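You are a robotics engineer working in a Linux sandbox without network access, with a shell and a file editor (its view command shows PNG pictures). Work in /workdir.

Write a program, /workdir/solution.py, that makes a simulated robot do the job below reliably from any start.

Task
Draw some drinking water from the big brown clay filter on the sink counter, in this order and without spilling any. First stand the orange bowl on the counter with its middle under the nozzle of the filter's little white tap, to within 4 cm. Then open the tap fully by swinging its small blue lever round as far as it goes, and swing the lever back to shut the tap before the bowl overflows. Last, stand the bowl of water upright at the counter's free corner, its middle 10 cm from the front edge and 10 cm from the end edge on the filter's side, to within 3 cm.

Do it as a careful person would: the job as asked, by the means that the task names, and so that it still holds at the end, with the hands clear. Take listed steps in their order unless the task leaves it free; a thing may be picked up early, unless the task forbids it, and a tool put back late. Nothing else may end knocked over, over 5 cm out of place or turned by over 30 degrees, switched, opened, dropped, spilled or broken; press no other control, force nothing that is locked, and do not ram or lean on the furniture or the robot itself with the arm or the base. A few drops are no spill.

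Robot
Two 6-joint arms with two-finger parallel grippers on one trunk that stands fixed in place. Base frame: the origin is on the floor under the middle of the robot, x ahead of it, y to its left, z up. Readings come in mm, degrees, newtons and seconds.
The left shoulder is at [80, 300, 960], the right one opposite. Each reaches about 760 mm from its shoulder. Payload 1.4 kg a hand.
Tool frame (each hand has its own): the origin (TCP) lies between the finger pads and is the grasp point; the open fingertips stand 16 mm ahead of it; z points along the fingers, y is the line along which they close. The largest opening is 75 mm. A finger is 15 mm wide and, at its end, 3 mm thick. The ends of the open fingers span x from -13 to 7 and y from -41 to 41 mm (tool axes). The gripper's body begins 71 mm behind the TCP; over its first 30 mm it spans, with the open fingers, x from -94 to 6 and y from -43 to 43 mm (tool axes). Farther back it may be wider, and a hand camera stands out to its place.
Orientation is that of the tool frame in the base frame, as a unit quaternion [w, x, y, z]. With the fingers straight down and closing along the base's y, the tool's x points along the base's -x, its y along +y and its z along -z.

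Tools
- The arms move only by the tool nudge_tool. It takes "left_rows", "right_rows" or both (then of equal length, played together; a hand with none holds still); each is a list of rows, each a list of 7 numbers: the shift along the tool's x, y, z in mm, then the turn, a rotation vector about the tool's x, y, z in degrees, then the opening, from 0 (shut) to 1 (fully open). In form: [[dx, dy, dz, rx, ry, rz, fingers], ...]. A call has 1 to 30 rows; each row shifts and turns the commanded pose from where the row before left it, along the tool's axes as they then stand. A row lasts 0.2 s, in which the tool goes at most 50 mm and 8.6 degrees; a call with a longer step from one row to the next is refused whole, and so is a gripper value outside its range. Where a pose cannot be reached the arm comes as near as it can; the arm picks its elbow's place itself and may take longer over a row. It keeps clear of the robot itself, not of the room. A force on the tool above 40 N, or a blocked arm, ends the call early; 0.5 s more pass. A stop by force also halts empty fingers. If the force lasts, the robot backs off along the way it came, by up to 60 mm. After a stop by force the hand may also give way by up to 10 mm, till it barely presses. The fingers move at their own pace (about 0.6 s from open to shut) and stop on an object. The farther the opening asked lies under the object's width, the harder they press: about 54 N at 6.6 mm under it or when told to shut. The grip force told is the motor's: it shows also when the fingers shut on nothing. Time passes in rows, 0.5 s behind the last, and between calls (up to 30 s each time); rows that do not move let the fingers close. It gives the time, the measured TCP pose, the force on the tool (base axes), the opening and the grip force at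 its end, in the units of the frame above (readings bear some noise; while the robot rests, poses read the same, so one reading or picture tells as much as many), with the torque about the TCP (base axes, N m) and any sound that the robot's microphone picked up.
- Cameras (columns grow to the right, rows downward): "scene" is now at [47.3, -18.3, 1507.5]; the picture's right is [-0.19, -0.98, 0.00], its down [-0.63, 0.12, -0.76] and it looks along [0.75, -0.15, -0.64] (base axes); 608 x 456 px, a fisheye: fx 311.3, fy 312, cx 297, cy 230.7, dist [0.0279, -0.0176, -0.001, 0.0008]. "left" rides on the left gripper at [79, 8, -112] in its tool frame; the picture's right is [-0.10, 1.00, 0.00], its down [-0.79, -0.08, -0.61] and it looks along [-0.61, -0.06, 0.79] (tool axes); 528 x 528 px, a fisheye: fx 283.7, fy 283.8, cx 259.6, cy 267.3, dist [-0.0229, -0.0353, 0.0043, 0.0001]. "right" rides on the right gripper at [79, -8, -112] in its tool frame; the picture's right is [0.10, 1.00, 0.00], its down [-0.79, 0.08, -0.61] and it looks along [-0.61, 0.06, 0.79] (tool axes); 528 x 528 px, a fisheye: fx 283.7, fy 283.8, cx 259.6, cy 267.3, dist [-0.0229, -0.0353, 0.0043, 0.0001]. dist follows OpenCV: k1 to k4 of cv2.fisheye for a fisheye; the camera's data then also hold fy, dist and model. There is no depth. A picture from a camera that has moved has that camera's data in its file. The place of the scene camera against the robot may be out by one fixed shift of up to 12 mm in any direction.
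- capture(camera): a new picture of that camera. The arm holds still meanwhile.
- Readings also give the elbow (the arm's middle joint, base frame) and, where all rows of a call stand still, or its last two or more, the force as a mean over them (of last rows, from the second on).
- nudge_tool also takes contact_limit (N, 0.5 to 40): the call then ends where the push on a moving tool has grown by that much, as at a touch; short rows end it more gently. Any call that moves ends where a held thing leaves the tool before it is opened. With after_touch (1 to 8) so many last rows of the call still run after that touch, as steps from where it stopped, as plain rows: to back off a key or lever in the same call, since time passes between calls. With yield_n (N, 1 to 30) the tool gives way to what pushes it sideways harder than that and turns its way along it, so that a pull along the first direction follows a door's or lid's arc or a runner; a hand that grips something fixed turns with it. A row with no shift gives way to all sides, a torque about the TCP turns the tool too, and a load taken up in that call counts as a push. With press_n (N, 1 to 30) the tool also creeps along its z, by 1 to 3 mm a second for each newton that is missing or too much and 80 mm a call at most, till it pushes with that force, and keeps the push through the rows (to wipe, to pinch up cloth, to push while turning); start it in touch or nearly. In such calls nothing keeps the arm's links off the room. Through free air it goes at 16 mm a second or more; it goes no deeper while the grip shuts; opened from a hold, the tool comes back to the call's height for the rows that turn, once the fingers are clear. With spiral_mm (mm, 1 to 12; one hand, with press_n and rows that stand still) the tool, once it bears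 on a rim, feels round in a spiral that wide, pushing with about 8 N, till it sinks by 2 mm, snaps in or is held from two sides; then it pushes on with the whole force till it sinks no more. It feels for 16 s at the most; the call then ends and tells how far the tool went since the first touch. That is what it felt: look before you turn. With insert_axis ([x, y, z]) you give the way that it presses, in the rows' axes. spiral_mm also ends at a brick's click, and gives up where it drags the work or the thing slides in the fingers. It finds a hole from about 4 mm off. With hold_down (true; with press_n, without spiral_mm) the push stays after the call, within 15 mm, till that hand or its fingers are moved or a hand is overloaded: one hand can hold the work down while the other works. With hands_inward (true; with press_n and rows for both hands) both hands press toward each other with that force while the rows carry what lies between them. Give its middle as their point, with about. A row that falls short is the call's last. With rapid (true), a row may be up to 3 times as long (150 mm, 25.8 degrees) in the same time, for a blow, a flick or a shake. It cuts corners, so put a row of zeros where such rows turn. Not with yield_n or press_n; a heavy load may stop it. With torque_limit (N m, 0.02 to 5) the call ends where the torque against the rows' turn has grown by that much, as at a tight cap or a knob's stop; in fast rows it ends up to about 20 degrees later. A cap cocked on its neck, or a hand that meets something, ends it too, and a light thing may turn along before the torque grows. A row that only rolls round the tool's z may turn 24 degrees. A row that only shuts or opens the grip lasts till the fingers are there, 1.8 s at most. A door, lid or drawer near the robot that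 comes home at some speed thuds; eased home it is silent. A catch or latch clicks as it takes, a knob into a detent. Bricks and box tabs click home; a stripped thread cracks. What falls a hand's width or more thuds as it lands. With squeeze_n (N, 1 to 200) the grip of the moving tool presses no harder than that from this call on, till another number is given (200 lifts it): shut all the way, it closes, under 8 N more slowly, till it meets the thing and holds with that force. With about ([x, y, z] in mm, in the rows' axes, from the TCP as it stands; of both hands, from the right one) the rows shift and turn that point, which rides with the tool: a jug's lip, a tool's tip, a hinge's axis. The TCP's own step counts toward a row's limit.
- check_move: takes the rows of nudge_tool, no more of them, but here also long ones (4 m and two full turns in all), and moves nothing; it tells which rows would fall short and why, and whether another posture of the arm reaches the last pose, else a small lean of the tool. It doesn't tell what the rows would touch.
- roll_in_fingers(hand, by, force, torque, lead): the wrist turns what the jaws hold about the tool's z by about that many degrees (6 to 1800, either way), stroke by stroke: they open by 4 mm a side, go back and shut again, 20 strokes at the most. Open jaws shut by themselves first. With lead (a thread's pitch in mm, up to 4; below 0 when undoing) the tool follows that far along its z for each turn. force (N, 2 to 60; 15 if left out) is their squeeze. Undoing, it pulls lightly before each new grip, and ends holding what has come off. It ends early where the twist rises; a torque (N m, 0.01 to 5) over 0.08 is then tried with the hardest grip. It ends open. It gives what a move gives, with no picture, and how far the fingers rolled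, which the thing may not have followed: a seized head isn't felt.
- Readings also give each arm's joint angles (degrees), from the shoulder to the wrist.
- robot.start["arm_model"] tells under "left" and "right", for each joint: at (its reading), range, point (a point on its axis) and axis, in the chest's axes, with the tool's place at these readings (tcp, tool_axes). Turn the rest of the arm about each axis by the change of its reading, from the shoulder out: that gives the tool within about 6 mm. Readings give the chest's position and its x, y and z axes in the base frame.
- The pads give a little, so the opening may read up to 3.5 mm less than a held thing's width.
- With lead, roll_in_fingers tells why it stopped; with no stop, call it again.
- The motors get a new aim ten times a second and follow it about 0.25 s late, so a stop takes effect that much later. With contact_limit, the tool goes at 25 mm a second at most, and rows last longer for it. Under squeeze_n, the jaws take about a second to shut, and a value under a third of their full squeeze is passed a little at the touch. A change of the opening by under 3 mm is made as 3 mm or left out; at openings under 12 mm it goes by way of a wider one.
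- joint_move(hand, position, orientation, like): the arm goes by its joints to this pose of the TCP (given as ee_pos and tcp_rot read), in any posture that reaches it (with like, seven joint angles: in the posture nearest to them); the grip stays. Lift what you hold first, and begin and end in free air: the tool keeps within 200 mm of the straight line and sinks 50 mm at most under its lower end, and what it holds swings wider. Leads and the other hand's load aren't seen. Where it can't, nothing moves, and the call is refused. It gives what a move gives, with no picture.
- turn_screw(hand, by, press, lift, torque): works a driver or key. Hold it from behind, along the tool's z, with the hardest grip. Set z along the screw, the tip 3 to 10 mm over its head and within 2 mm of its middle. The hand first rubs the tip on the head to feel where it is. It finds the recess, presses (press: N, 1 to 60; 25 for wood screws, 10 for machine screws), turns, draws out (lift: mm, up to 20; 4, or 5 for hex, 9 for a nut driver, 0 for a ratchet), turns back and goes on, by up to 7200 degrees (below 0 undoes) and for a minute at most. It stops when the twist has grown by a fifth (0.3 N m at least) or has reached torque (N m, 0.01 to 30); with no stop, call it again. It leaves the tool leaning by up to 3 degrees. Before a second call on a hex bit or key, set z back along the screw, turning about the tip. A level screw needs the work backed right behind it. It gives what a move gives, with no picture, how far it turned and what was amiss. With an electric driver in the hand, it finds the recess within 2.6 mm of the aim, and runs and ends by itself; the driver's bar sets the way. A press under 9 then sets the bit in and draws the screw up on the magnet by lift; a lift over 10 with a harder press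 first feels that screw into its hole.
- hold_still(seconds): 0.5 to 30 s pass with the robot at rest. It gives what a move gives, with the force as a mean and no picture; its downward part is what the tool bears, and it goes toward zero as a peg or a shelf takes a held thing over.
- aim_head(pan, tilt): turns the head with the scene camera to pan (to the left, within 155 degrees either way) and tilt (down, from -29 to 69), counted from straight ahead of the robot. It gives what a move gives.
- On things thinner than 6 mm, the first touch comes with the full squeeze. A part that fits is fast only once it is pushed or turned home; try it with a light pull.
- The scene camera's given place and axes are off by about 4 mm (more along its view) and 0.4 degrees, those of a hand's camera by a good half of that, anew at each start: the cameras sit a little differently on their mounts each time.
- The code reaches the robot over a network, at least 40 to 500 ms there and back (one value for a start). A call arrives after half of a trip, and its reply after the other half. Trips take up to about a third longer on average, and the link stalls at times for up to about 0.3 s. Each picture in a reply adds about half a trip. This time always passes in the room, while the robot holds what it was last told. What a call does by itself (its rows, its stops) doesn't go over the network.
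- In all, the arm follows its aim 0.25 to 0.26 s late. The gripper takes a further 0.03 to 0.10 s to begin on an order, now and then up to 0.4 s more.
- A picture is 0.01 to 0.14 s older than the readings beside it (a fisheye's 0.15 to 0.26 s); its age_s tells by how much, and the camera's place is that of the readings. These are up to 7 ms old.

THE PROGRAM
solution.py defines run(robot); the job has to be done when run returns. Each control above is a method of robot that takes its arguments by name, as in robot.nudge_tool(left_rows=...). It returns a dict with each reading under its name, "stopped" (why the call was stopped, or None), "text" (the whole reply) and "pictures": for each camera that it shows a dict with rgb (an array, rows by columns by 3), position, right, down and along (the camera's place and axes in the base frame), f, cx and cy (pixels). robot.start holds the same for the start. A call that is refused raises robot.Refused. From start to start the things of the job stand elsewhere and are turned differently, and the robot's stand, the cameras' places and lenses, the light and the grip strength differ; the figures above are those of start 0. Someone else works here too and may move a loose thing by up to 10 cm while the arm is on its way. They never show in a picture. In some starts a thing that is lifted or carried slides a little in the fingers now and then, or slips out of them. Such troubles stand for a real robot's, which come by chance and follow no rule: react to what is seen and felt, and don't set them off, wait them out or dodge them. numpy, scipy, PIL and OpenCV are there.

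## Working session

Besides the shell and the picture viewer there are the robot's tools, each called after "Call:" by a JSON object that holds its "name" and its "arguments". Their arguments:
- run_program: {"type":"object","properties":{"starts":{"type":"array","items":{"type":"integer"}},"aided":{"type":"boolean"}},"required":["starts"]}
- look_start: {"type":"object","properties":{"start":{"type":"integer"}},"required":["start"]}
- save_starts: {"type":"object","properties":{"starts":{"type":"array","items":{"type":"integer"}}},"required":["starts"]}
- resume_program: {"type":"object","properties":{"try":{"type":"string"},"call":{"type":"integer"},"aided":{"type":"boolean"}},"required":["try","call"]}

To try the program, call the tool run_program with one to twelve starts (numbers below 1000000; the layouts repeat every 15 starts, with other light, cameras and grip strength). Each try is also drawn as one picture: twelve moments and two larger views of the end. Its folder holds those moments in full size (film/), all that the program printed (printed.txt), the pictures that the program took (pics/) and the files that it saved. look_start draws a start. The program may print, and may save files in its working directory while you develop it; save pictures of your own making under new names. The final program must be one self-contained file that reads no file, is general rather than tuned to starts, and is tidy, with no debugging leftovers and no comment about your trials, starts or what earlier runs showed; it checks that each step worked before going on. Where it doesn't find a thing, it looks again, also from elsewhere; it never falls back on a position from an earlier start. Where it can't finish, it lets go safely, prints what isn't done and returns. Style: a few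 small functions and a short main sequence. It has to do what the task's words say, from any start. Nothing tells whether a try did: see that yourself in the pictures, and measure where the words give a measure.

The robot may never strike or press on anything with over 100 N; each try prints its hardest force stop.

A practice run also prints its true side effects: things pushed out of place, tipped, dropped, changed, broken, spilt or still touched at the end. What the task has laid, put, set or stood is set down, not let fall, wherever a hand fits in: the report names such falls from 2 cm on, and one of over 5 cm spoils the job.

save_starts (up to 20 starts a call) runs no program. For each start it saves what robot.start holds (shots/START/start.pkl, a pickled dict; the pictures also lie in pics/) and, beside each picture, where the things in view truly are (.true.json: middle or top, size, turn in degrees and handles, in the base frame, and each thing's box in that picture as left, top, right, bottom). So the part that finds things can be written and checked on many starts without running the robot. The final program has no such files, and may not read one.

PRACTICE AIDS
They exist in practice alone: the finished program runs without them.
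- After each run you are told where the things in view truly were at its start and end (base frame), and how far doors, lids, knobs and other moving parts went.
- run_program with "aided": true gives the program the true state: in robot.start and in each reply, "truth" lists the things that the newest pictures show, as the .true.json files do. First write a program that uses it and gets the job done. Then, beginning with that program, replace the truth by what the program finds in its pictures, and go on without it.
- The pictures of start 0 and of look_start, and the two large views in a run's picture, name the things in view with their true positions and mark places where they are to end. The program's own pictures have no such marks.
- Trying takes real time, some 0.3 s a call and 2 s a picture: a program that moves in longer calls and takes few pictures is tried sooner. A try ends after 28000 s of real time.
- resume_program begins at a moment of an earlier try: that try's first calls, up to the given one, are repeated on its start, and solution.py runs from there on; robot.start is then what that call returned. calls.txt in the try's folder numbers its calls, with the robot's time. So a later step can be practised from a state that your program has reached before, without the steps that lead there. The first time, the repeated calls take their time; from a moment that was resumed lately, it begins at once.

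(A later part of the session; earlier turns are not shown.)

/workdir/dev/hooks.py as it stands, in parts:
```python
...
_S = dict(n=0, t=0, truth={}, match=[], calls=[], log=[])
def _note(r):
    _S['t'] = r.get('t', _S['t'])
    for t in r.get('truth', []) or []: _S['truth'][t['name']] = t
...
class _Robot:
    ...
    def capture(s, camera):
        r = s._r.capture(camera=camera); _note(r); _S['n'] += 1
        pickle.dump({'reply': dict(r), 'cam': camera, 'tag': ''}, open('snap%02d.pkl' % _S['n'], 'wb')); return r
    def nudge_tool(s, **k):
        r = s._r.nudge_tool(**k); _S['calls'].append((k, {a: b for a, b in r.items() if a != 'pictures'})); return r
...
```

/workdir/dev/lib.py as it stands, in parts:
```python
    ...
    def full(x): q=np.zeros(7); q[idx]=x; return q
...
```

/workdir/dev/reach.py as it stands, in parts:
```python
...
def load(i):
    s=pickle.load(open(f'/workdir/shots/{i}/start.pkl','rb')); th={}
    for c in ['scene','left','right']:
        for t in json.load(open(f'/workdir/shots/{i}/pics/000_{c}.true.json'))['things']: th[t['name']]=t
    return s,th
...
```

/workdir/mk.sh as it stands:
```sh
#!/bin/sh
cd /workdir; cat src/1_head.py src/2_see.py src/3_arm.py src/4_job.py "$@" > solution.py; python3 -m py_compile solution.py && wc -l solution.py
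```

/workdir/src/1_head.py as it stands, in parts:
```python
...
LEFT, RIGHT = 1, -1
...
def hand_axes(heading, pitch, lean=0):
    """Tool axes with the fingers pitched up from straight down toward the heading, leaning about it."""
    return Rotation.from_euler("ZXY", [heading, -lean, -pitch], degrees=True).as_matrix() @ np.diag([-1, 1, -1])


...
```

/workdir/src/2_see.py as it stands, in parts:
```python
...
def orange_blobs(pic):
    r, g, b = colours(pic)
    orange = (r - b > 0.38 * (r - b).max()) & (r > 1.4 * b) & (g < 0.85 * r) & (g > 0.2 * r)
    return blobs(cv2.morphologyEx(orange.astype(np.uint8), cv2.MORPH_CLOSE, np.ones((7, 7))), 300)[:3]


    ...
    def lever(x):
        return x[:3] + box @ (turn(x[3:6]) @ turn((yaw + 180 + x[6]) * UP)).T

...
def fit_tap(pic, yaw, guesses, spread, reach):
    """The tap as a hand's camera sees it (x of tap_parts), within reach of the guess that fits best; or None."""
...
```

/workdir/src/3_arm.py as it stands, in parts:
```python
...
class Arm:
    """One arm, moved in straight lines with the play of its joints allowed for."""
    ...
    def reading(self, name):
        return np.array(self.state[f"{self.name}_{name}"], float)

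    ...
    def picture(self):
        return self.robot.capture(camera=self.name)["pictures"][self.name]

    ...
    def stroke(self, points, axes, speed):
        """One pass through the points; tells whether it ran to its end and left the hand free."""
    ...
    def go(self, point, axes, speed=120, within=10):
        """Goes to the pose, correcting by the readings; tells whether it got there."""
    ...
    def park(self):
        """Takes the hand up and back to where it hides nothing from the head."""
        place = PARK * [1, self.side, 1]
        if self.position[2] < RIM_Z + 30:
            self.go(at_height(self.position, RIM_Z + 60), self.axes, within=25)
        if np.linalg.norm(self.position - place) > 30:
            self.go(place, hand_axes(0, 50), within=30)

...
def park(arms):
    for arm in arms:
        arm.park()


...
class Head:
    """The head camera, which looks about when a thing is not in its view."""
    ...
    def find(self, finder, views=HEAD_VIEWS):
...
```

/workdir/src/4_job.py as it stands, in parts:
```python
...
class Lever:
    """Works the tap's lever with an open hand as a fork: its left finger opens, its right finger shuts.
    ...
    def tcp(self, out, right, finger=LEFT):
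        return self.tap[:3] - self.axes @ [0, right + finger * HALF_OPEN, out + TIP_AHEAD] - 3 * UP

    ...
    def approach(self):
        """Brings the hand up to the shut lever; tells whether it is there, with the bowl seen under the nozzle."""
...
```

View /workdir/runs/024_start204/film.png

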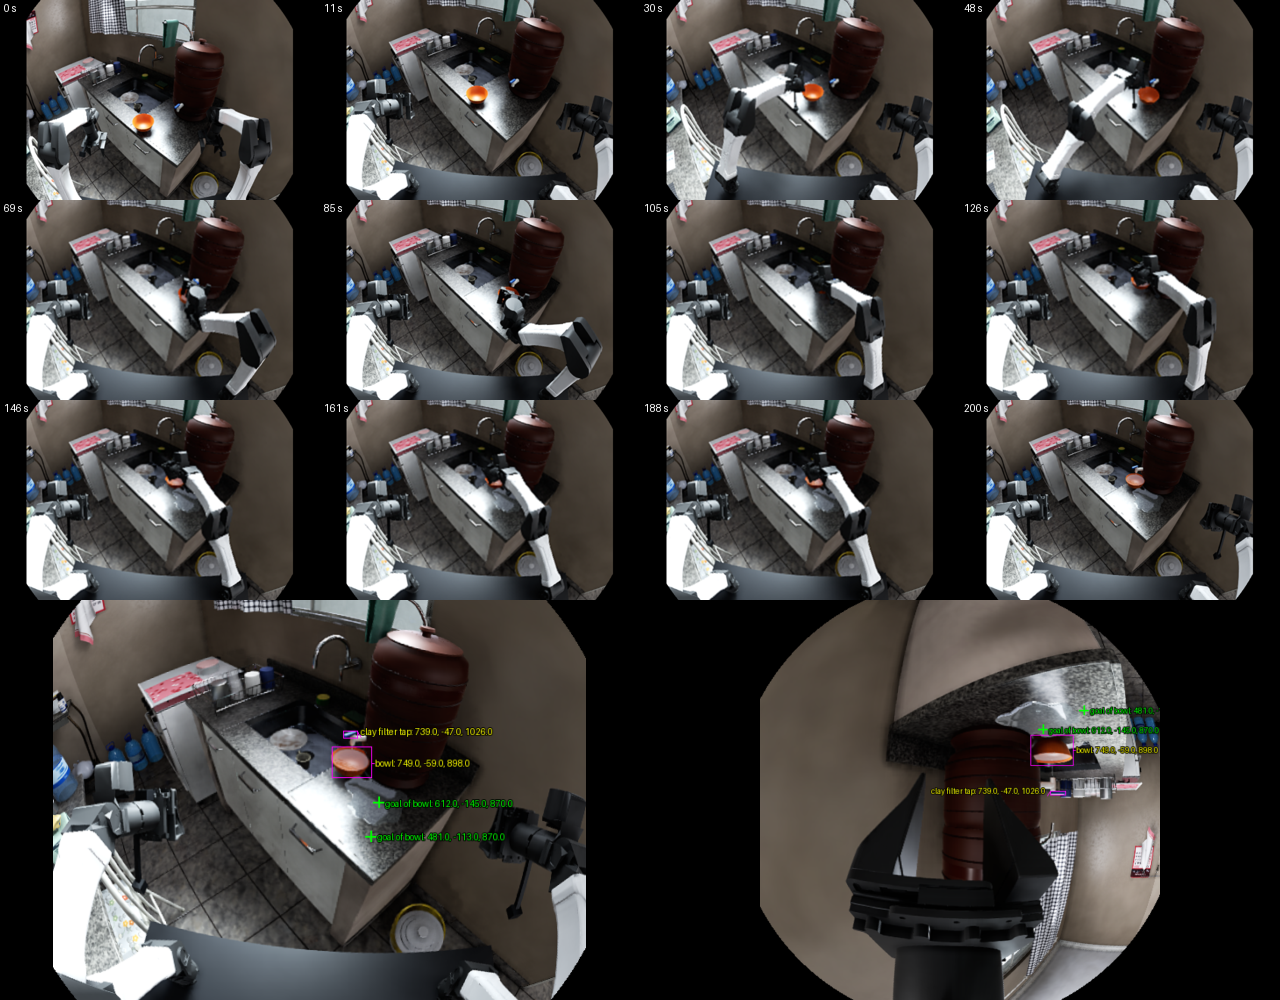

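```bash
cd /workdir && grep -h "TAP" runs/015_start3170/log.txt | cut -c1-120; python3 dev/score.py 'runs/015*' 'runs/02[34]*' 2>&1 | sed 's/.*lever/lever/' | cut -c1-60 | tr '\n' ' '; python3 - <<'E'
import pickle,numpy as np
from PIL import Image,ImageDraw
exec(open('src/1_head.py').read()+open('src/2_see.py').read())
def L(f):
    s=pickle.load(open('runs/'+f+'.pkl','rb')); return s['reply']['pictures'][s['cam']]
p=L('024_start204/snap17'); im=Image.fromarray(p['rgb']); d=ImageDraw.Draw(im)
for b in orange_blobs(p):
    for z in b[::3]: d.point(tuple(z),fill=(0,0,255))
W=Image.new('RGB',(1700,1000)); W.paste(im,(0,0))
for j,f in enumerate(['024_start3170/snap14','024_start3170/snap15','015_start3170/snap10','015_start3170/snap11']):
    W.paste(Image.fromarray(L(f)['rgb']).crop((150,100,400,350)).resize((500,500),Image.BICUBIC),(640+510*(j%2),500*(j//2)))
W.save('/tmp/m.png')
E
```

```text
  37.0 TAP [559.7  -3.9 998.3   3.    0.5   1.9   0. ] [(0.0, 0.64)] true None snap 7
  38.7 TAP [ 568.2   -9.5 1000.5    4.1    0.8    1.4   -0. ] [(-0.0, 0.75)] true None snap 8
  40.3 TAP [ 568.6   -8.8 1001.7    4.1    3.     0.9   -0. ] [(-0.0, 0.65)] true None snap 9
  48.5 TAP [ 568.5   -8.5 1002.     4.2    3.     0.9   83. ] [(2.0, 0.22), (52.8, 0.33), (83.0, 0.62)] true None snap 1
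  59.7 TAP [ 566.8  -10.5 1001.4    4.2    3.     0.9   -0.1] [(-0.1, 0.64), (46.0, 0.34), (77.8, 0.39)] true None snap 
lever ['83.1/None', '0.2/None'] minelbow 73 held [6.5, 7.5] lever ['83.8/None', '-0.1/None'] minelbow 74 held [6.2, 7.4] lever ['83.7/None', '0.7/None'] minelbow 53 held [6.6, 7.1] lever ['82.3/None', '0.6/None'] minelbow 58 held [6.4, 6.7] lever ['82./None', '-0.7/None'] minelbow 71 held [7.0, 7.7] lever ['83./None', '-0.1/None'] minelbow 73 held [6.8, 5.4] lever ['82.5/None', '-0.2/None'] minelbow 73 held [5.0, 4.8] lever ['83.5/None', '1.1/None'] minelbow 73 held [5.9, 6.8] lever ['83./None', '0.2/None'] minelbow 73 held [3.8, 4.6] lever ['85./None', '0.2/None'] minelbow 72 held [2.6, 3.1] lever ['83.7/None', '-0./None'] minelbow 73 held [4.1, 3.6] lever [] minelbow 74 held [] lever ['83.5/80.0', '0.2/-0.0'] minelbow 56 held [7.0, 1.9,  lever ['82.9/80.0', '-0.3/-0.0'] minelbow 52 held [1.9, 0.0, lever ['82.6/80.0', '-0.7/-0.0'] minelbow 73 held [2.7, 1.7, lever ['83.2/80.0', '-0.8/-0.0'] minelbow 73 held [6.5, 2.7, lever ['86.8/80.0', '0.6/-0.0'] minelbow 67 held [3.1, 2.2,  lever ['83./80.0', '-0.1/-0.0'] minelbow 74 held [6.5, 1.3,  lever ['83.9/80.0', '-0./-0.0'] minelbow 57 held [7.7, 1.9,  lever ['83.1/80.0', '0.4/-0.0'] minelbow 39 held [4.0, 1.6,  lever ['84.2/80.0', '0.3/-0.0'] minelbow 73 held [6.2, 4.4,  lever ['86.8/80.0', '0.8/-0.0'] minelbow 55 held [6.3, 1.8,  lever ['83.6/80.0', '-0.2/-0.0'] minelbow 14 held [3.1, 1.5, lever ['69.9/67.1', '0.7/-0.0'] minelbow 73 held [6.5, 3.1,  lever ['86.9/80.0', '0.1/-0.0'] minelbow 71 held [3.5, 1.8,  lever ['82./80.0', '-0.2/-0.0'] minelbow 74 held [6.7, 0.0,  
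```

View /tmp/m.png

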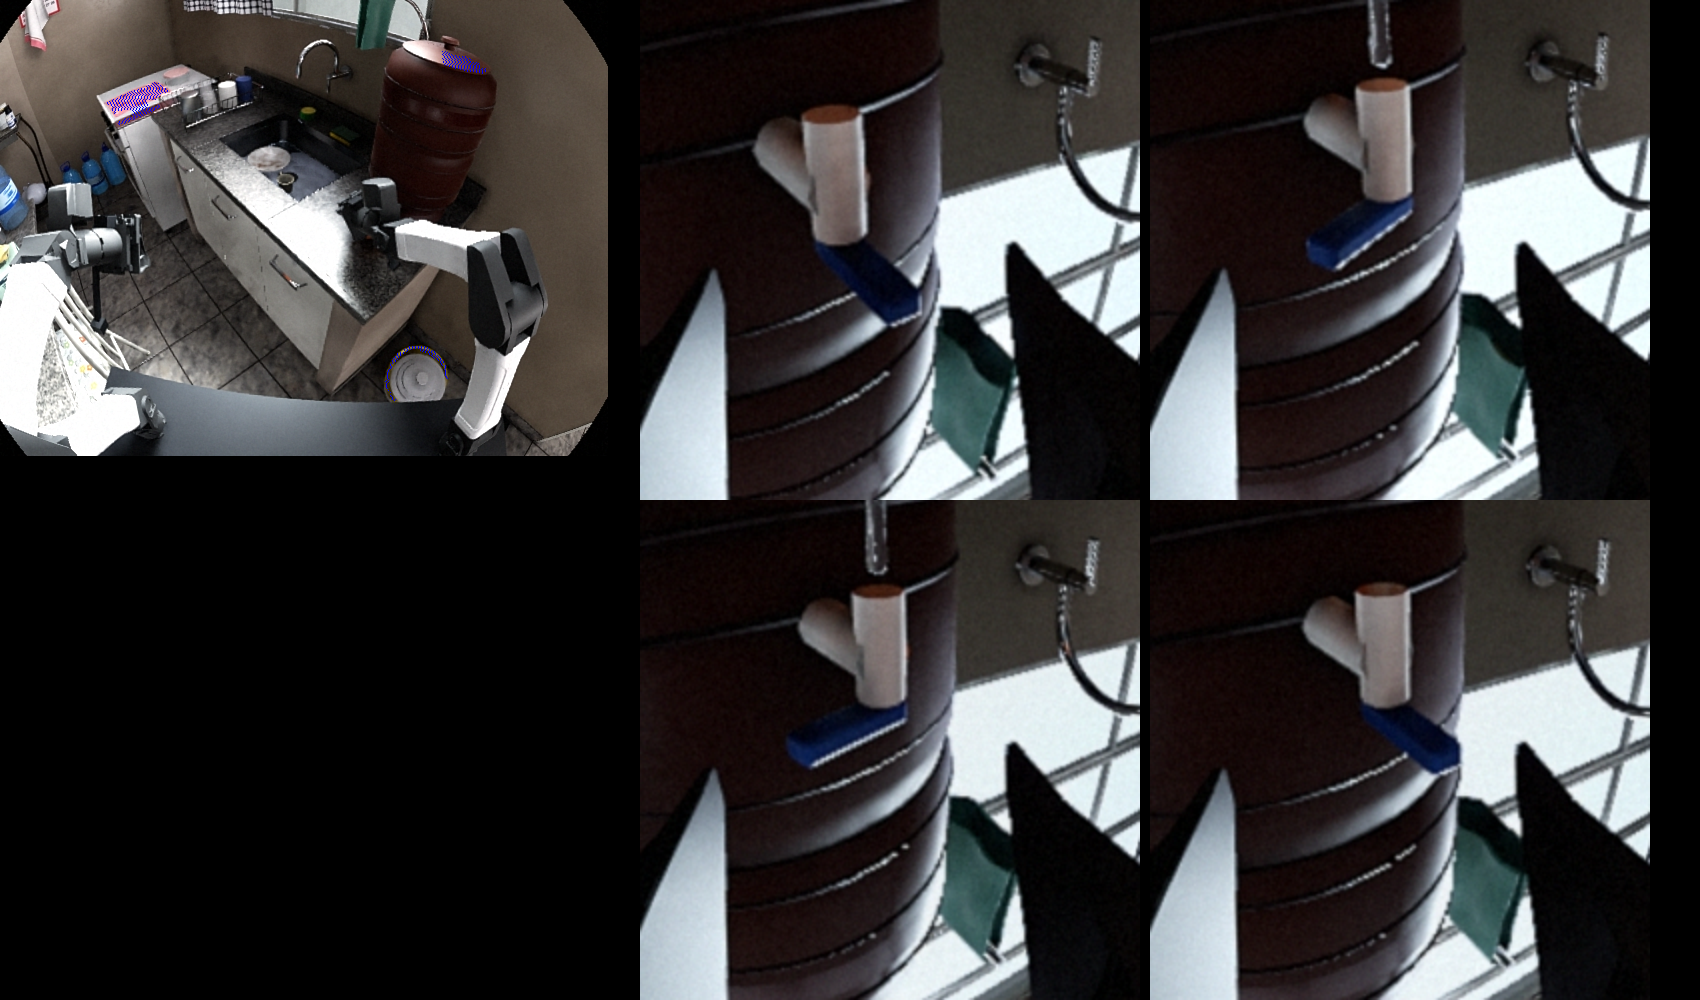

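```bash
cd /workdir && cat dev/h_sweep.py; grep -n "" runs/024_start3170/calls.txt | sed -n 50,72p | cut -c1-150; python3 - <<'E'
import pickle,numpy as np
np.set_printoptions(precision=1,suppress=True,linewidth=170)
for d in ('024_start3170','015_start3170'):
    st,C=pickle.load(open(f'runs/{d}/calls.pkl','rb'))
    i=[i for i,(k,r) in enumerate(C) if len(list(k.values())[0])>18 and list(k.values())[0][0][6]==1 and r['t']>40][0]
    print(d,i,[ (np.array(C[j][1]['left_ee_pos']),np.array(C[j][1]['left_ft_force']),C[j][1]['left_joint angles']) for j in (i-1,i)])
    print(np.cumsum(np.array(list(C[i][0].values())[0])[:,:6],0).T)
E
```

```text
def open_tap(lever):
    arm = lever.arm
    arm.go(lever.around(19), lever.axes, 60, 3); prev = lever.around(19)
    for tip in [(19,-15),(19,0),(15,16),(14,28),(14,40),(14,52),(30,52),(47,40),(47,-30)]:
        p = lever.tcp(*tip); arm.stroke([arm.position + p - prev], lever.axes, 55); prev = p
        arm.picture(); d = (lever.tcp(0, 0) - arm.position) @ lever.axes
        print(tip, 'at out %.1f right %.1f dz %.1f' % (d[2], d[1], arm.position[2] - p[2]), 'F(tool)', arm.reading('ft_force') @ lever.axes, 'true', _S['truth']['clay filter tap']['now'], 'snap', _S['n'])
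    lever.angle = 80
_pb = place_bowl
def place_bowl(*a, within, short):
    if within > 20: _pb(*a, within=within, short=short)
50:50 55.8 s nudge_tool
51:51 55.9 s capture
52:52 58.4 s nudge_tool
53:53 58.5 s capture
54:54 60.2 s nudge_tool
55:55 60.3 s capture
56:56 61.8 s nudge_tool
57:57 61.9 s capture
58:58 63.0 s nudge_tool
59:59 68.4 s nudge_tool
60:60 68.5 s capture
61:61 74.9 s hold_still
62:62 76.3 s nudge_tool
63:63 81.3 s nudge_tool
64:64 81.4 s capture
65:65 82.9 s nudge_tool
66:66 83.0 s capture
67:67 85.5 s nudge_tool
68:68 85.6 s capture
69:69 87.1 s nudge_tool
70:70 87.2 s capture
71:71 88.6 s nudge_tool
72:72 90.0 s nudge_tool
024_start3170 43 [(array([532.9,   8.3, 997.7]), array([-0.1, -1. , -3.3]), [38.6, 24.3, 0.0, 118.2, -52.1, 113.7, 0.1]), (array([ 504.8,    2.2, 1000.6]), array([ 3.9, -3.4, -1.3]), [42.1, 21.2, 0.0, 122.7, -54.1, 117.4, -0.8])]
[[  13.6   13.4   13.2   12.9   12.7   12.7   12.6   12.6   12.6   12.7   12.7    1.7    0.8    0.8    0.9    0.9    1.     1.2    1.3    1.3    1.4    1.4    1.5
     1.6]
 [ -11.   -19.9  -28.7  -37.6  -46.4  -55.4  -64.5  -74.5  -84.5  -93.  -101.6  -99.6  -99.5  -99.5  -99.5  -94.5  -89.4  -78.   -67.3  -56.6  -45.9  -35.2  -24.5
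   -13.8]
 [   0.1   -0.1   -0.2   -0.4   -0.5   -0.1    0.4    2.8    5.3    5.2    5.2    0.4   -2.7   -6.7  -11.7  -19.7  -27.7  -26.8  -26.9  -26.9  -27.   -27.1  -27.1
   -27.2]
 [   0.2    0.2    0.2    0.2    0.2    0.2    0.2    0.2    0.2    0.2    0.2    0.2    0.2    0.2    0.2    0.2    0.2    0.3    0.3    0.3    0.3    0.3    0.3
     0.3]
 [   1.3    1.2    1.1    1.1    1.     1.     1.     1.     1.     1.     1.    -0.1   -0.2   -0.2   -0.2   -0.2   -0.2   -0.2   -0.2   -0.2   -0.2   -0.2   -0.2
    -0.2]
 [   0.7    0.7    0.8    1.     1.1    1.1    1.1    1.1    1.1    1.1    1.1    0.4    0.3    0.3    0.3    0.3    0.3    0.3    0.3    0.4    0.4    0.4    0.4
     0.4]]
015_start3170 27 [(array([532.4,   8. , 997.3]), array([ 0.6, -0.6,  2.9]), [38.7, 24.4, 0.0, 118.3, -52.5, 113.8, -0.1]), (array([505.4,   0.8, 998.6]), array([ 0.8, -2.9, -1.6]), [42.2, 21.7, 0.0, 122.6, -54.5, 117.5, 0.0])]
[[  -7.2   -7.5   -7.8   -8.1   -8.3   -8.3   -8.3   -8.3   -8.2   -8.1   -8.1  -19.1  -20.   -20.   -19.9  -19.9  -19.8  -19.7  -19.7  -19.7  -19.7  -19.7  -19.7
   -19.7]
 [ -10.5  -19.5  -28.4  -37.4  -46.4  -55.4  -64.4  -74.5  -84.5  -93.  -101.5  -99.6  -99.5  -99.5  -99.5  -94.5  -89.4  -78.   -67.3  -56.6  -45.9  -35.2  -24.5
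   -13.8]
 [   2.2    2.2    2.3    2.3    2.3    2.7    3.2    5.6    8.1    8.     8.     3.2    0.1   -3.9   -8.9  -16.9  -24.9  -24.   -24.   -24.1  -24.2  -24.2  -24.3
   -24.4]
 [  -0.2   -0.3   -0.3   -0.3   -0.3   -0.3   -0.3   -0.3   -0.3   -0.3   -0.3   -0.3   -0.3   -0.3   -0.3   -0.3   -0.3   -0.2   -0.2   -0.2   -0.2   -0.2   -0.2
    -0.2]
 [  -0.9   -0.9   -0.9   -1.    -1.    -1.    -1.    -1.    -1.    -1.    -1.    -2.2   -2.2   -2.2   -2.2   -2.2   -2.2   -2.2   -2.2   -2.2   -2.2   -2.2   -2.2
    -2.2]
 [  -0.5   -0.6   -0.6   -0.7   -0.8   -0.8   -0.8   -0.7   -0.7   -0.7   -0.7   -1.5   -1.6   -1.6   -1.6   -1.6   -1.5   -1.5   -1.5   -1.5   -1.5   -1.5   -1.5
    -1.4]]
```

```bash
cd /workdir && python3 - <<'E'
import pickle
st,C=pickle.load(open('runs/024_start3170/calls.pkl','rb'))
rows=[[round(v,3) for v in r] for r in C[43][0]['left_rows']]
open('dev/x_replay.py','w').write('''
import pickle
np.set_printoptions(precision=1, suppress=True, linewidth=170)
ROWS = %r
def run(robot):
    axes = hand_axes(-45 + 30, 90); tap = np.array([568.3, -8.4, 1001.9]); n = 0
    for a, b in ((0, 5), (5, 7), (7, 9), (9, 11), (11, 13), (13, 14), (14, 15), (15, 16), (16, 17)):
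        r = robot.nudge_tool(left_rows=ROWS[a:b]); c = robot.capture(camera="left"); n += 1
        pickle.dump({'reply': dict(c), 'cam': 'left', 'tag': ''}, open('snap%%02d.pkl' %% n, 'wb'))
        d = (tap - r["left_ee_pos"]) @ axes
        print(b, 'out %%.1f right %%.1f up %%.1f' %% (d[2] - 16, d[1] - 37.5, d[0]), 'F', np.array(r["left_ft_force"]) @ axes, [t['now'] for t in c['truth'] if t['name'] == 'clay filter tap'])
''' % rows)
E
./mk.sh dev/x_replay.py
```

```text
655 solution.py
```

Call:
{"name": "resume_program", "arguments": {"try": "024_start3170", "call": 58, "aided": true}}

```text
start 3170: the program ran to its end; ended at 73 s after 18 calls; force stops 0; side effects: none; picture: runs/025_start3170/film.png
truly, at the start (base frame, mm): bowl middle [506.0, 168.0, 898.0], turned -129.0 degrees; sink counter near end top [502.0, 78.0, 870.0], turned -45.0 degrees; clay filter tap middle [544.0, 0.0, 1026.0], turned to 0.0 degrees (shut 0.0, open 80.0); clay water filter middle [661.0, -116.0, 995.0], turned -135.0 degrees; clay filter top chamber middle [679.0, -134.0, 1220.0], turned -135.0 degrees
truly, at the end (base frame, mm): bowl middle [544.0, 6.0, 898.0], turned -142.0 degrees; sink counter near end top [502.0, 78.0, 870.0], turned -45.0 degrees; clay filter tap middle [543.0, -18.0, 1026.0], turned to 80.0 degrees (shut 0.0, open 80.0); clay water filter middle [661.0, -116.0, 995.0], turned -135.0 degrees; clay filter top chamber middle [679.0, -134.0, 1220.0], turned -135.0 degrees; clay filter lid middle [679.0, -134.0, 1344.0], turned -45.0 degrees
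truly, parts that move: clay filter tap turns from 0 (shut) to 80 (open) degrees: 0 at the start, 0 to 80 on the way, 80 at the end; sink window lever turns from 0 (shut) to 60 (open) degrees: -0 at the start, -0 to -0 on the way, -0 at the end
5 out 22.3 right -11.5 up -3.2 F [-1.   4.3 -4.9] [13.2]
7 out 21.6 right 10.3 up -4.0 F [-0.2  4.3 -4.5] [53.8]
9 out 16.5 right 28.7 up -6.7 F [ 0.4  4.7 -5.5] [80.0]
11 out 16.5 right 50.9 up -0.5 F [ 0.   3.4 -3.6] [80.0]
13 out 20.9 right 51.4 up -2.4 F [ 1.7 -1.7  4.1] [80.0]
14 out 25.5 right 52.4 up -0.0 F [ 0.6 -2.1  3.6] [80.0]
15 out 30.1 right 52.7 up -1.6 F [ 2.2 -4.1  5.9] [80.0]
16 out 37.8 right 47.9 up -0.8 F [ 1.4 -2.   4.5] [80.0]
17 out 47.1 right 43.7 up -0.3 F [ 1.6 -2.6  4. ] [80.0]
```

```bash
cd /workdir && cat > dev/x_depth.py <<'E'

def run(robot):
    _note(robot.start); robot = _Robot(robot)
    arms, head = [Arm(robot, LEFT), Arm(robot, RIGHT)], Head(robot)
    park(arms); site = head.find(find_site); lever = Lever(arms, site); lever.approach(); arm = lever.arm
    D = dict(tap=lever.tap.copy(), axes=lever.axes, yaw=lever.yaw, arm=arm.name, pics=[lever.picture], sweep=[])
    for out, right in ((45, -15), (45, -65), (23, -41)):
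        arm.go(lever.tcp(out, right), lever.axes, 60, 3); D['pics'].append(arm.picture())
    prev = lever.tcp(23, -41)
    for tip in [(21, -13), (21, -8), (21, -2), (21, 4), (21, 9), (21, 14), (17, 24), (17, 34), (17, 45), (47, 45)]:
        p = lever.tcp(*tip); arm.stroke([arm.position + p - prev], lever.axes, 55); prev = p
        arm.picture(); d = (lever.tcp(0, 0) - arm.position) @ lever.axes
        D['sweep'].append([d[2], d[1], d[0], *(arm.reading('ft_force') @ lever.axes), _S['truth']['clay filter tap']['now']])
    pickle.dump(D, open('depth.pkl', 'wb'))
    open('log.txt', 'w').write('\n'.join(_S['log']) + '\n')
E
./mk.sh dev/hooks.py dev/x_depth.py
```

```text
711 solution.py
```

Call:
{"name": "run_program", "arguments": {"starts": [3170,612344,101,102,108,111,204,908888,105,107,110,45012], "aided": true}}

```text
start 3170: the program ran to its end; ended at 34 s after 38 calls; force stops 0; side effects: spilled 100 ml or g; spilled 100 ml, and the words allow no drop; something was spilt; picture: runs/026_start3170/film.png
truly, at the start (base frame, mm): bowl middle [506.0, 168.0, 898.0], turned -129.0 degrees; sink counter near end top [502.0, 78.0, 870.0], turned -45.0 degrees; clay filter tap middle [544.0, 0.0, 1026.0], turned to 0.0 degrees (shut 0.0, open 80.0); clay water filter middle [661.0, -116.0, 995.0], turned -135.0 degrees; clay filter top chamber middle [679.0, -134.0, 1220.0], turned -135.0 degrees
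truly, at the end (base frame, mm): bowl middle [506.0, 168.0, 898.0], turned -129.0 degrees; sink counter near end top [502.0, 78.0, 870.0], turned -45.0 degrees; clay filter tap middle [543.0, -18.0, 1026.0], turned to 80.0 degrees (shut 0.0, open 80.0); clay water filter middle [661.0, -116.0, 995.0], turned -135.0 degrees; clay filter top chamber middle [679.0, -134.0, 1220.0], turned -135.0 degrees; clay filter lid middle [679.0, -134.0, 1344.0], turned -45.0 degrees
truly, parts that move: clay filter tap turns from 0 (shut) to 80 (open) degrees: 0 at the start, 0 to 80 on the way, 80 at the end; sink window lever turns from 0 (shut) to 60 (open) degrees: -0 at the start, -0 to -0 on the way, -0 at the end

start 612344: the program ran to its end; ended at 38 s after 40 calls; force stops 0; side effects: spilled 105 ml or g; spilled 105 ml, and the words allow no drop; something was spilt; picture: runs/026_start612344/film.png
truly, at the start (base frame, mm): bowl middle [646.0, 267.0, 898.0], turned -78.0 degrees; sink counter near end top [608.0, 184.0, 870.0], turned -45.0 degrees; clay filter tap middle [651.0, 106.0, 1026.0], turned to 0.0 degrees (shut 0.0, open 80.0)
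truly, at the end (base frame, mm): bowl middle [646.0, 267.0, 898.0], turned -78.0 degrees; sink counter near end top [608.0, 184.0, 870.0], turned -45.0 degrees; clay filter tap middle [649.0, 88.0, 1026.0], turned to 80.0 degrees (shut 0.0, open 80.0); clay water filter middle [767.0, -10.0, 995.0], turned -135.0 degrees; clay filter top chamber middle [785.0, -28.0, 1220.0], turned -135.0 degrees; clay filter lid middle [785.0, -28.0, 1344.0], turned -45.0 degrees
truly, parts that move: clay filter tap turns from 0 (shut) to 80 (open) degrees: 0 at the start, 0 to 80 on the way, 80 at the end

start 101: the program ran to its end; ended at 35 s after 40 calls; force stops 0; side effects: spilled 63 ml or g; spilled 63 ml, and the words allow no drop; something was spilt; picture: runs/026_start101/film.png
truly, at the start (base frame, mm): bowl middle [564.0, 171.0, 898.0], turned 14.0 degrees; sink counter near end top [600.0, 110.0, 870.0], turned 0.0 degrees; clay filter tap middle [685.0, 85.0, 1026.0], turned to 0.0 degrees (shut 0.0, open 80.0); used coffee cup middle [752.0, 388.0, 760.0], turned 70.0 degrees
truly, at the end (base frame, mm): bowl middle [564.0, 171.0, 898.0], turned 14.0 degrees; sink counter near end top [600.0, 110.0, 870.0], turned 0.0 degrees; clay filter tap middle [697.0, 71.0, 1026.0], turned to 80.0 degrees (shut 0.0, open 80.0); clay water filter middle [850.0, 85.0, 995.0], turned -90.0 degrees; clay filter top chamber middle [875.0, 85.0, 1220.0], turned -90.0 degrees; clay filter lid middle [875.0, 85.0, 1344.0], turned 0.0 degrees
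truly, parts that move: clay filter tap turns from 0 (shut) to 80 (open) degrees: 0 at the start, 0 to 80 on the way, 80 at the end; sink window lever turns from 0 (shut) to 60 (open) degrees: -0 at the start, -0 to -0 on the way, -0 at the end

start 102: the program ran to its end; ended at 33 s after 40 calls; force stops 0; side effects: spilled 92 ml or g; spilled 92 ml, and the words allow no drop; something was spilt; picture: runs/026_start102/film.png
truly, at the start (base frame, mm): bowl middle [614.0, -2.0, 898.0], turned 125.0 degrees; sink counter near end top [573.0, -64.0, 870.0], turned -45.0 degrees; clay filter tap middle [615.0, -141.0, 1026.0], turned to 0.0 degrees (shut 0.0, open 80.0); clay water filter middle [732.0, -258.0, 995.0], turned -135.0 degrees
truly, at the end (base frame, mm): bowl middle [614.0, -2.0, 898.0], turned 125.0 degrees; sink counter near end top [573.0, -64.0, 870.0], turned -45.0 degrees; clay filter tap middle [614.0, -159.0, 1026.0], turned to 80.0 degrees (shut 0.0, open 80.0); clay water filter middle [732.0, -258.0, 995.0], turned -135.0 degrees; clay filter top chamber middle [750.0, -276.0, 1220.0], turned -135.0 degrees; clay filter lid middle [750.0, -276.0, 1344.0], turned -45.0 degrees
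truly, parts that move: clay filter tap turns from 0 (shut) to 80 (open) degrees: 0 at the start, 0 to 80 on the way, 80 at the end; sink window lever turns from 0 (shut) to 60 (open) degrees: -0 at the start, -0 to -0 on the way, -0 at the end

start 108: the program ran to its end; ended at 49 s after 38 calls; force stops 0; side effects: spilled 166 ml or g; spilled 166 ml, and the words allow no drop; something was spilt; picture: runs/026_start108/film.png
truly, at the start (base frame, mm): bowl middle [571.0, 291.0, 898.0], turned 76.0 degrees; sink counter near end top [573.0, 219.0, 870.0], turned -45.0 degrees; clay filter tap middle [615.0, 141.0, 1026.0], turned to 0.0 degrees (shut 0.0, open 80.0)
truly, at the end (base frame, mm): bowl middle [571.0, 291.0, 898.0], turned 76.0 degrees; sink counter near end top [573.0, 219.0, 870.0], turned -45.0 degrees; clay filter tap middle [614.0, 123.0, 1026.0], turned to 80.0 degrees (shut 0.0, open 80.0); clay water filter middle [732.0, 25.0, 995.0], turned -135.0 degrees; clay filter top chamber middle [750.0, 7.0, 1220.0], turned -135.0 degrees; clay filter lid middle [750.0, 7.0, 1344.0], turned -45.0 degrees
truly, parts that move: clay filter tap turns from 0 (shut) to 80 (open) degrees: 0 at the start, 0 to 80 on the way, 80 at the end

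start 111: the program ran to its end; ended at 34 s after 39 calls; force stops 0; side effects: spilled 86 ml or g; spilled 86 ml, and the words allow no drop; something was spilt; picture: runs/026_start111/film.png
truly, at the start (base frame, mm): bowl middle [624.0, 204.0, 898.0], turned 165.0 degrees; sink counter near end top [643.0, 148.0, 870.0], turned -45.0 degrees; clay filter tap middle [686.0, 71.0, 1026.0], turned to 0.0 degrees (shut 0.0, open 80.0)
truly, at the end (base frame, mm): bowl middle [624.0, 204.0, 898.0], turned 165.0 degrees; sink counter near end top [643.0, 148.0, 870.0], turned -45.0 degrees; clay filter tap middle [684.0, 53.0, 1026.0], turned to 80.0 degrees (shut 0.0, open 80.0); clay water filter middle [802.0, -46.0, 995.0], turned -135.0 degrees; clay filter top chamber middle [820.0, -64.0, 1220.0], turned -135.0 degrees; clay filter lid middle [820.0, -64.0, 1344.0], turned -45.0 degrees
truly, parts that move: clay filter tap turns from 0 (shut) to 80 (open) degrees: 0 at the start, 0 to 80 on the way, 80 at the end

start 204: the program ran to its end; ended at 39 s after 38 calls; force stops 0; side effects: spilled 127 ml or g; spilled 127 ml, and the words allow no drop; something was spilt; picture: runs/026_start204/film.png
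truly, at the start (base frame, mm): bowl middle [607.0, 52.0, 898.0], turned -162.0 degrees; sink counter near end top [573.0, -64.0, 870.0], turned -45.0 degrees; clay filter tap middle [615.0, -141.0, 1026.0], turned to 0.0 degrees (shut 0.0, open 80.0); clay water filter middle [732.0, -258.0, 995.0], turned -135.0 degrees
truly, at the end (base frame, mm): bowl middle [607.0, 52.0, 898.0], turned -162.0 degrees; sink counter near end top [573.0, -64.0, 870.0], turned -45.0 degrees; clay filter tap middle [614.0, -159.0, 1026.0], turned to 80.0 degrees (shut 0.0, open 80.0); clay water filter middle [732.0, -258.0, 995.0], turned -135.0 degrees; clay filter top chamber middle [750.0, -276.0, 1220.0], turned -135.0 degrees; clay filter lid middle [750.0, -276.0, 1344.0], turned -45.0 degrees
truly, parts that move: clay filter tap turns from 0 (shut) to 80 (open) degrees: 0 at the start, 0 to 80 on the way, 80 at the end; sink window lever turns from 0 (shut) to 60 (open) degrees: -0 at the start, -0 to -0 on the way, -0 at the end

start 908888: the program ran to its end; ended at 48 s after 40 calls; force stops 0; side effects: spilled 138 ml or g; spilled 138 ml, and the words allow no drop; something was spilt; picture: runs/026_start908888/film.png
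truly, at the start (base frame, mm): bowl middle [459.0, 192.0, 898.0], turned 3.0 degrees; sink counter near end top [502.0, 148.0, 870.0], turned -45.0 degrees; clay filter tap middle [544.0, 71.0, 1026.0], turned to 0.0 degrees (shut 0.0, open 80.0); clay water filter middle [661.0, -46.0, 995.0], turned -135.0 degrees
truly, at the end (base frame, mm): bowl middle [461.0, 193.0, 898.0], turned 7.0 degrees; sink counter near end top [502.0, 148.0, 870.0], turned -45.0 degrees; clay filter tap middle [543.0, 53.0, 1026.0], turned to 80.0 degrees (shut 0.0, open 80.0); clay water filter middle [661.0, -46.0, 995.0], turned -135.0 degrees; clay filter top chamber middle [679.0, -64.0, 1220.0], turned -135.0 degrees; clay filter lid middle [679.0, -64.0, 1344.0], turned -45.0 degrees
truly, parts that move: clay filter tap turns from 0 (shut) to 80 (open) degrees: 0 at the start, 0 to 80 on the way, 80 at the end

start 105: the program ran to its end; ended at 32 s after 38 calls; force stops 0; side effects: spilled 93 ml or g; spilled 93 ml, and the words allow no drop; something was spilt; picture: runs/026_start105/film.png
truly, at the start (base frame, mm): bowl middle [574.0, 25.0, 898.0], turned -68.0 degrees; sink counter near end top [573.0, 7.0, 870.0], turned -45.0 degrees; clay filter tap middle [615.0, -71.0, 1026.0], turned to 0.0 degrees (shut 0.0, open 80.0); clay water filter middle [732.0, -187.0, 995.0], turned -135.0 degrees
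truly, at the end (base frame, mm): bowl middle [574.0, 25.0, 898.0], turned -68.0 degrees; sink counter near end top [573.0, 7.0, 870.0], turned -45.0 degrees; clay filter tap middle [614.0, -89.0, 1026.0], turned to 80.0 degrees (shut 0.0, open 80.0); clay water filter middle [732.0, -187.0, 995.0], turned -135.0 degrees; clay filter top chamber middle [750.0, -205.0, 1220.0], turned -135.0 degrees; clay filter lid middle [750.0, -205.0, 1344.0], turned -45.0 degrees
truly, parts that move: clay filter tap turns from 0 (shut) to 80 (open) degrees: 0 at the start, 0 to 80 on the way, 80 at the end; sink window lever turns from 0 (shut) to 60 (open) degrees: -0 at the start, -0 to -0 on the way, -0 at the end

start 107: the program ran to its end; ended at 35 s after 38 calls; force stops 0; side effects: spilled 100 ml or g; spilled 100 ml, and the words allow no drop; something was spilt; picture: runs/026_start107/film.png
truly, at the start (base frame, mm): bowl middle [513.0, 159.0, 898.0], turned 173.0 degrees; sink counter near end top [502.0, 78.0, 870.0], turned -45.0 degrees; clay filter tap middle [544.0, 0.0, 1026.0], turned to 0.0 degrees (shut 0.0, open 80.0); clay water filter middle [661.0, -116.0, 995.0], turned -135.0 degrees
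truly, at the end (base frame, mm): bowl middle [513.0, 159.0, 898.0], turned 173.0 degrees; sink counter near end top [502.0, 78.0, 870.0], turned -45.0 degrees; clay filter tap middle [543.0, -18.0, 1026.0], turned to 80.0 degrees (shut 0.0, open 80.0); clay water filter middle [661.0, -116.0, 995.0], turned -135.0 degrees; clay filter top chamber middle [679.0, -134.0, 1220.0], turned -135.0 degrees; clay filter lid middle [679.0, -134.0, 1344.0], turned -45.0 degrees
truly, parts that move: clay filter tap turns from 0 (shut) to 80 (open) degrees: 0 at the start, 0 to 80 on the way, 80 at the end; sink window lever turns from 0 (shut) to 60 (open) degrees: -0 at the start, -0 to -0 on the way, -0 at the end

start 110: the program ran to its end; ended at 35 s after 38 calls; force stops 0; side effects: spilled 102 ml or g; spilled 102 ml, and the words allow no drop; something was spilt; picture: runs/026_start110/film.png
truly, at the start (base frame, mm): bowl middle [506.0, 168.0, 898.0], turned -129.0 degrees; sink counter near end top [502.0, 78.0, 870.0], turned -45.0 degrees; clay filter tap middle [544.0, 0.0, 1026.0], turned to 0.0 degrees (shut 0.0, open 80.0); clay water filter middle [661.0, -116.0, 995.0], turned -135.0 degrees; clay filter top chamber middle [679.0, -134.0, 1220.0], turned -135.0 degrees
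truly, at the end (base frame, mm): bowl middle [506.0, 168.0, 898.0], turned -129.0 degrees; sink counter near end top [502.0, 78.0, 870.0], turned -45.0 degrees; clay filter tap middle [543.0, -18.0, 1026.0], turned to 80.0 degrees (shut 0.0, open 80.0); clay water filter middle [661.0, -116.0, 995.0], turned -135.0 degrees; clay filter top chamber middle [679.0, -134.0, 1220.0], turned -135.0 degrees; clay filter lid middle [679.0, -134.0, 1344.0], turned -45.0 degrees
truly, parts that move: clay filter tap turns from 0 (shut) to 80 (open) degrees: 0 at the start, 0 to 80 on the way, 80 at the end; sink window lever turns from 0 (shut) to 60 (open) degrees: -0 at the start, -0 to -0 on the way, -0 at the end

start 45012: the program ran to its end; ended at 41 s after 39 calls; force stops 0; side effects: spilled 125 ml or g; spilled 125 ml, and the words allow no drop; something was spilt; picture: runs/026_start45012/film.png
truly, at the start (base frame, mm): bowl middle [614.0, -2.0, 898.0], turned 125.0 degrees; sink counter near end top [573.0, -64.0, 870.0], turned -45.0 degrees; clay filter tap middle [615.0, -141.0, 1026.0], turned to 0.0 degrees (shut 0.0, open 80.0); clay water filter middle [732.0, -258.0, 995.0], turned -135.0 degrees
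truly, at the end (base frame, mm): bowl middle [614.0, -2.0, 898.0], turned 125.0 degrees; sink counter near end top [573.0, -64.0, 870.0], turned -45.0 degrees; clay filter tap middle [614.0, -159.0, 1026.0], turned to 80.0 degrees (shut 0.0, open 80.0); clay water filter middle [732.0, -258.0, 995.0], turned -135.0 degrees; clay filter top chamber middle [750.0, -276.0, 1220.0], turned -135.0 degrees; clay filter lid middle [750.0, -276.0, 1344.0], turned -45.0 degrees
truly, parts that move: clay filter tap turns from 0 (shut) to 80 (open) degrees: 0 at the start, 0 to 80 on the way, 80 at the end; sink window lever turns from 0 (shut) to 60 (open) degrees: -0 at the start, -0 to -0 on the way, -0 at the end
```

```bash
cd /workdir && cat > dev/t_depth.py <<'E'
import glob,pickle,numpy as np
np.set_printoptions(precision=1,suppress=True,linewidth=190)
exec(open('src/1_head.py').read()+open('src/2_see.py').read())
for d in sorted(glob.glob('runs/026*')):
    D=pickle.load(open(d+'/depth.pkl','rb')); S=np.array(D['sweep']); a=np.radians(S[:,6]-30)
    ok=(S[:,6]>1)&(S[:,6]<75)&(np.r_[S[0,6],np.diff(S[:,6])]>1)
    # right + e_r = (out + e_o) tan a - 6 / cos a   (tip edge on the lever's side; for a<0 the lever's end lies on the finger's face)
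    use=ok&(a>-0.05)
    res=S[:,1]-(S[:,0]*np.tan(a)-6/np.cos(a))
    neg=ok&(a<-0.05); face=S[neg,1]-(34.5*np.sin(a[neg])-6*np.cos(a[neg]))
    A=np.c_[np.tan(a[use]),np.ones(use.sum())]; c=np.linalg.lstsq(A,res[use],rcond=None)[0]
    fits=[fit_tap(p,D['yaw'],[np.r_[D['tap'],0]],[2,2,2,.1],20) for p in D['pics']]
    # triangulate from the two side views
    P=[p['position'] for p in D['pics']]; W=[(f[:3]-q)/np.linalg.norm(f[:3]-q) if f is not None else None for f,q in zip(fits,P)]
    tri=np.full(3,np.nan)
    if W[1] is not None and W[2] is not None:
        M=[np.eye(3)-np.outer(W[i],W[i]) for i in (1,2)]; tri=(np.linalg.solve(M[0]+M[1],M[0]@P[1]+M[1]@P[2])-D['tap'][:3])@D['axes']
    print(d[9:].ljust(12),D['arm'][0],'ang',S[:9,6].round(0),'| shallow by %.1f lat %.1f face'%tuple(c),face,'up',S[:6,2].mean().round(1),'| end right',S[8,1].round(0),'Fy',S[8,4].round(1),'| fits',np.array([((f[:3]-D['tap'][:3])@D['axes'])[2] if f is not None else np.nan for f in fits]),'tri',tri)
E
python3 dev/t_depth.py
```

```text
start101     r ang [ 0.  0.  1.  1.  3.  7. 29. 36. 59.] | shallow by -3.8 lat 5.1 face [4.7 4.1] up -1.8 | end right 6.0 Fy 4.6 | fits [-0.  -1.1 -0.3 -0.7] tri [-4.9  2.4  6.7]
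start102     r ang [ 5.  8. 13. 30. 36. 49. 72. 80. 80.] | shallow by 3.7 lat 1.9 face [1.6 2.2 2.4] up 0.3 | end right 29.0 Fy 5.2 | fits [-0.3  1.3 -2.6 -0.7] tri [-3.7 -0.7  6.5]
start105     r ang [ 6. 12. 22. 32. 42. 51. 80. 80. 80.] | shallow by -2.2 lat 2.0 face [1.3 1.6 1.7] up -2.0 | end right 23.0 Fy 3.7 | fits [ 0.1 -1.  -2.4 -1.3] tri [-4.7  0.7  7.7]
start107     l ang [ 0.  1. 13. 29. 34. 44. 75. 80. 80.] | shallow by -0.4 lat 3.6 face [3.5] up -2.0 | end right 18.0 Fy 5.9 | fits [-0.1 -0.3 -0.9 -1.2] tri [-3.9 -2.1  5.9]
start108     l ang [ 1.  7. 27. 38. 49. 64. 80. 80. 80.] | shallow by -1.0 lat -2.0 face [-2.1 -2.1 -1.9] up -2.3 | end right 14.0 Fy 6.2 | fits [ 0.1 -0.3  0.8  0.4] tri [-4.5  0.5  6.9]
start110     l ang [ 1.  3. 13. 30. 32. 48. 77. 80. 80.] | shallow by 3.1 lat 3.1 face [2.9 2.9] up -2.0 | end right 18.0 Fy 5.4 | fits [-0.1 -0.6  0.5 -0.4] tri [-0.9 -1.5  2.9]
start111     l ang [ 0.  1.  6. 19. 24. 34. 50. 80. 80.] | shallow by 1.7 lat 6.4 face [6.2 6.2 6.4] up 0.5 | end right 18.0 Fy 4.8 | fits [-0.1 -2.2 -2.2 -1.7] tri [-2.6 -1.9  4.5]
start204     r ang [ 8.  9. 23. 34. 47. 59. 80. 80. 80.] | shallow by 4.2 lat -1.0 face [-1.3 -0.7 -2.7] up 0.4 | end right 42.0 Fy 2.7 | fits [-0.   1.8 -1.6  0.2] tri [-1.7  0.7  3.9]
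start3170    l ang [ 0.  3. 13. 32. 39. 51. 74. 80. 80.] | shallow by 9.4 lat 3.1 face [3.5 3.5] up -1.4 | end right 44.0 Fy 3.4 | fits [ 0.  -1.5  0.5 -1.1] tri [-1.7 -1.3  2.9]
start45012   r ang [ 6.  9. 14. 32. 43. 54. 80. 80. 80.] | shallow by 0.5 lat 0.5 face [-0.3  0.3  0.4] up -0.6 | end right 25.0 Fy 4.1 | fits [-0.4  0.1 -2.6 -0.8] tri [ 0.4  0.6 -0. ]
start612344  l ang [ 0.  2.  8. 29. 32. 40. 73. 80. 80.] | shallow by -1.5 lat 2.8 face [2.2 1.7] up 3.0 | end right 16.0 Fy 3.5 | fits [ 0.1  0.  -1.6 -0.1] tri [-9.6 -1.3 13. ]
start908888  l ang [ 2.  5. 13. 28. 32. 44. 80. 80. 80.] | shallow by 2.0 lat 3.7 face [2.8 3.3 3.3] up -0.9 | end right 15.0 Fy 7.9 | fits [-0.2 -0.1 -0.5 -0.5] tri [-1.5 -2.4  5.1]
```

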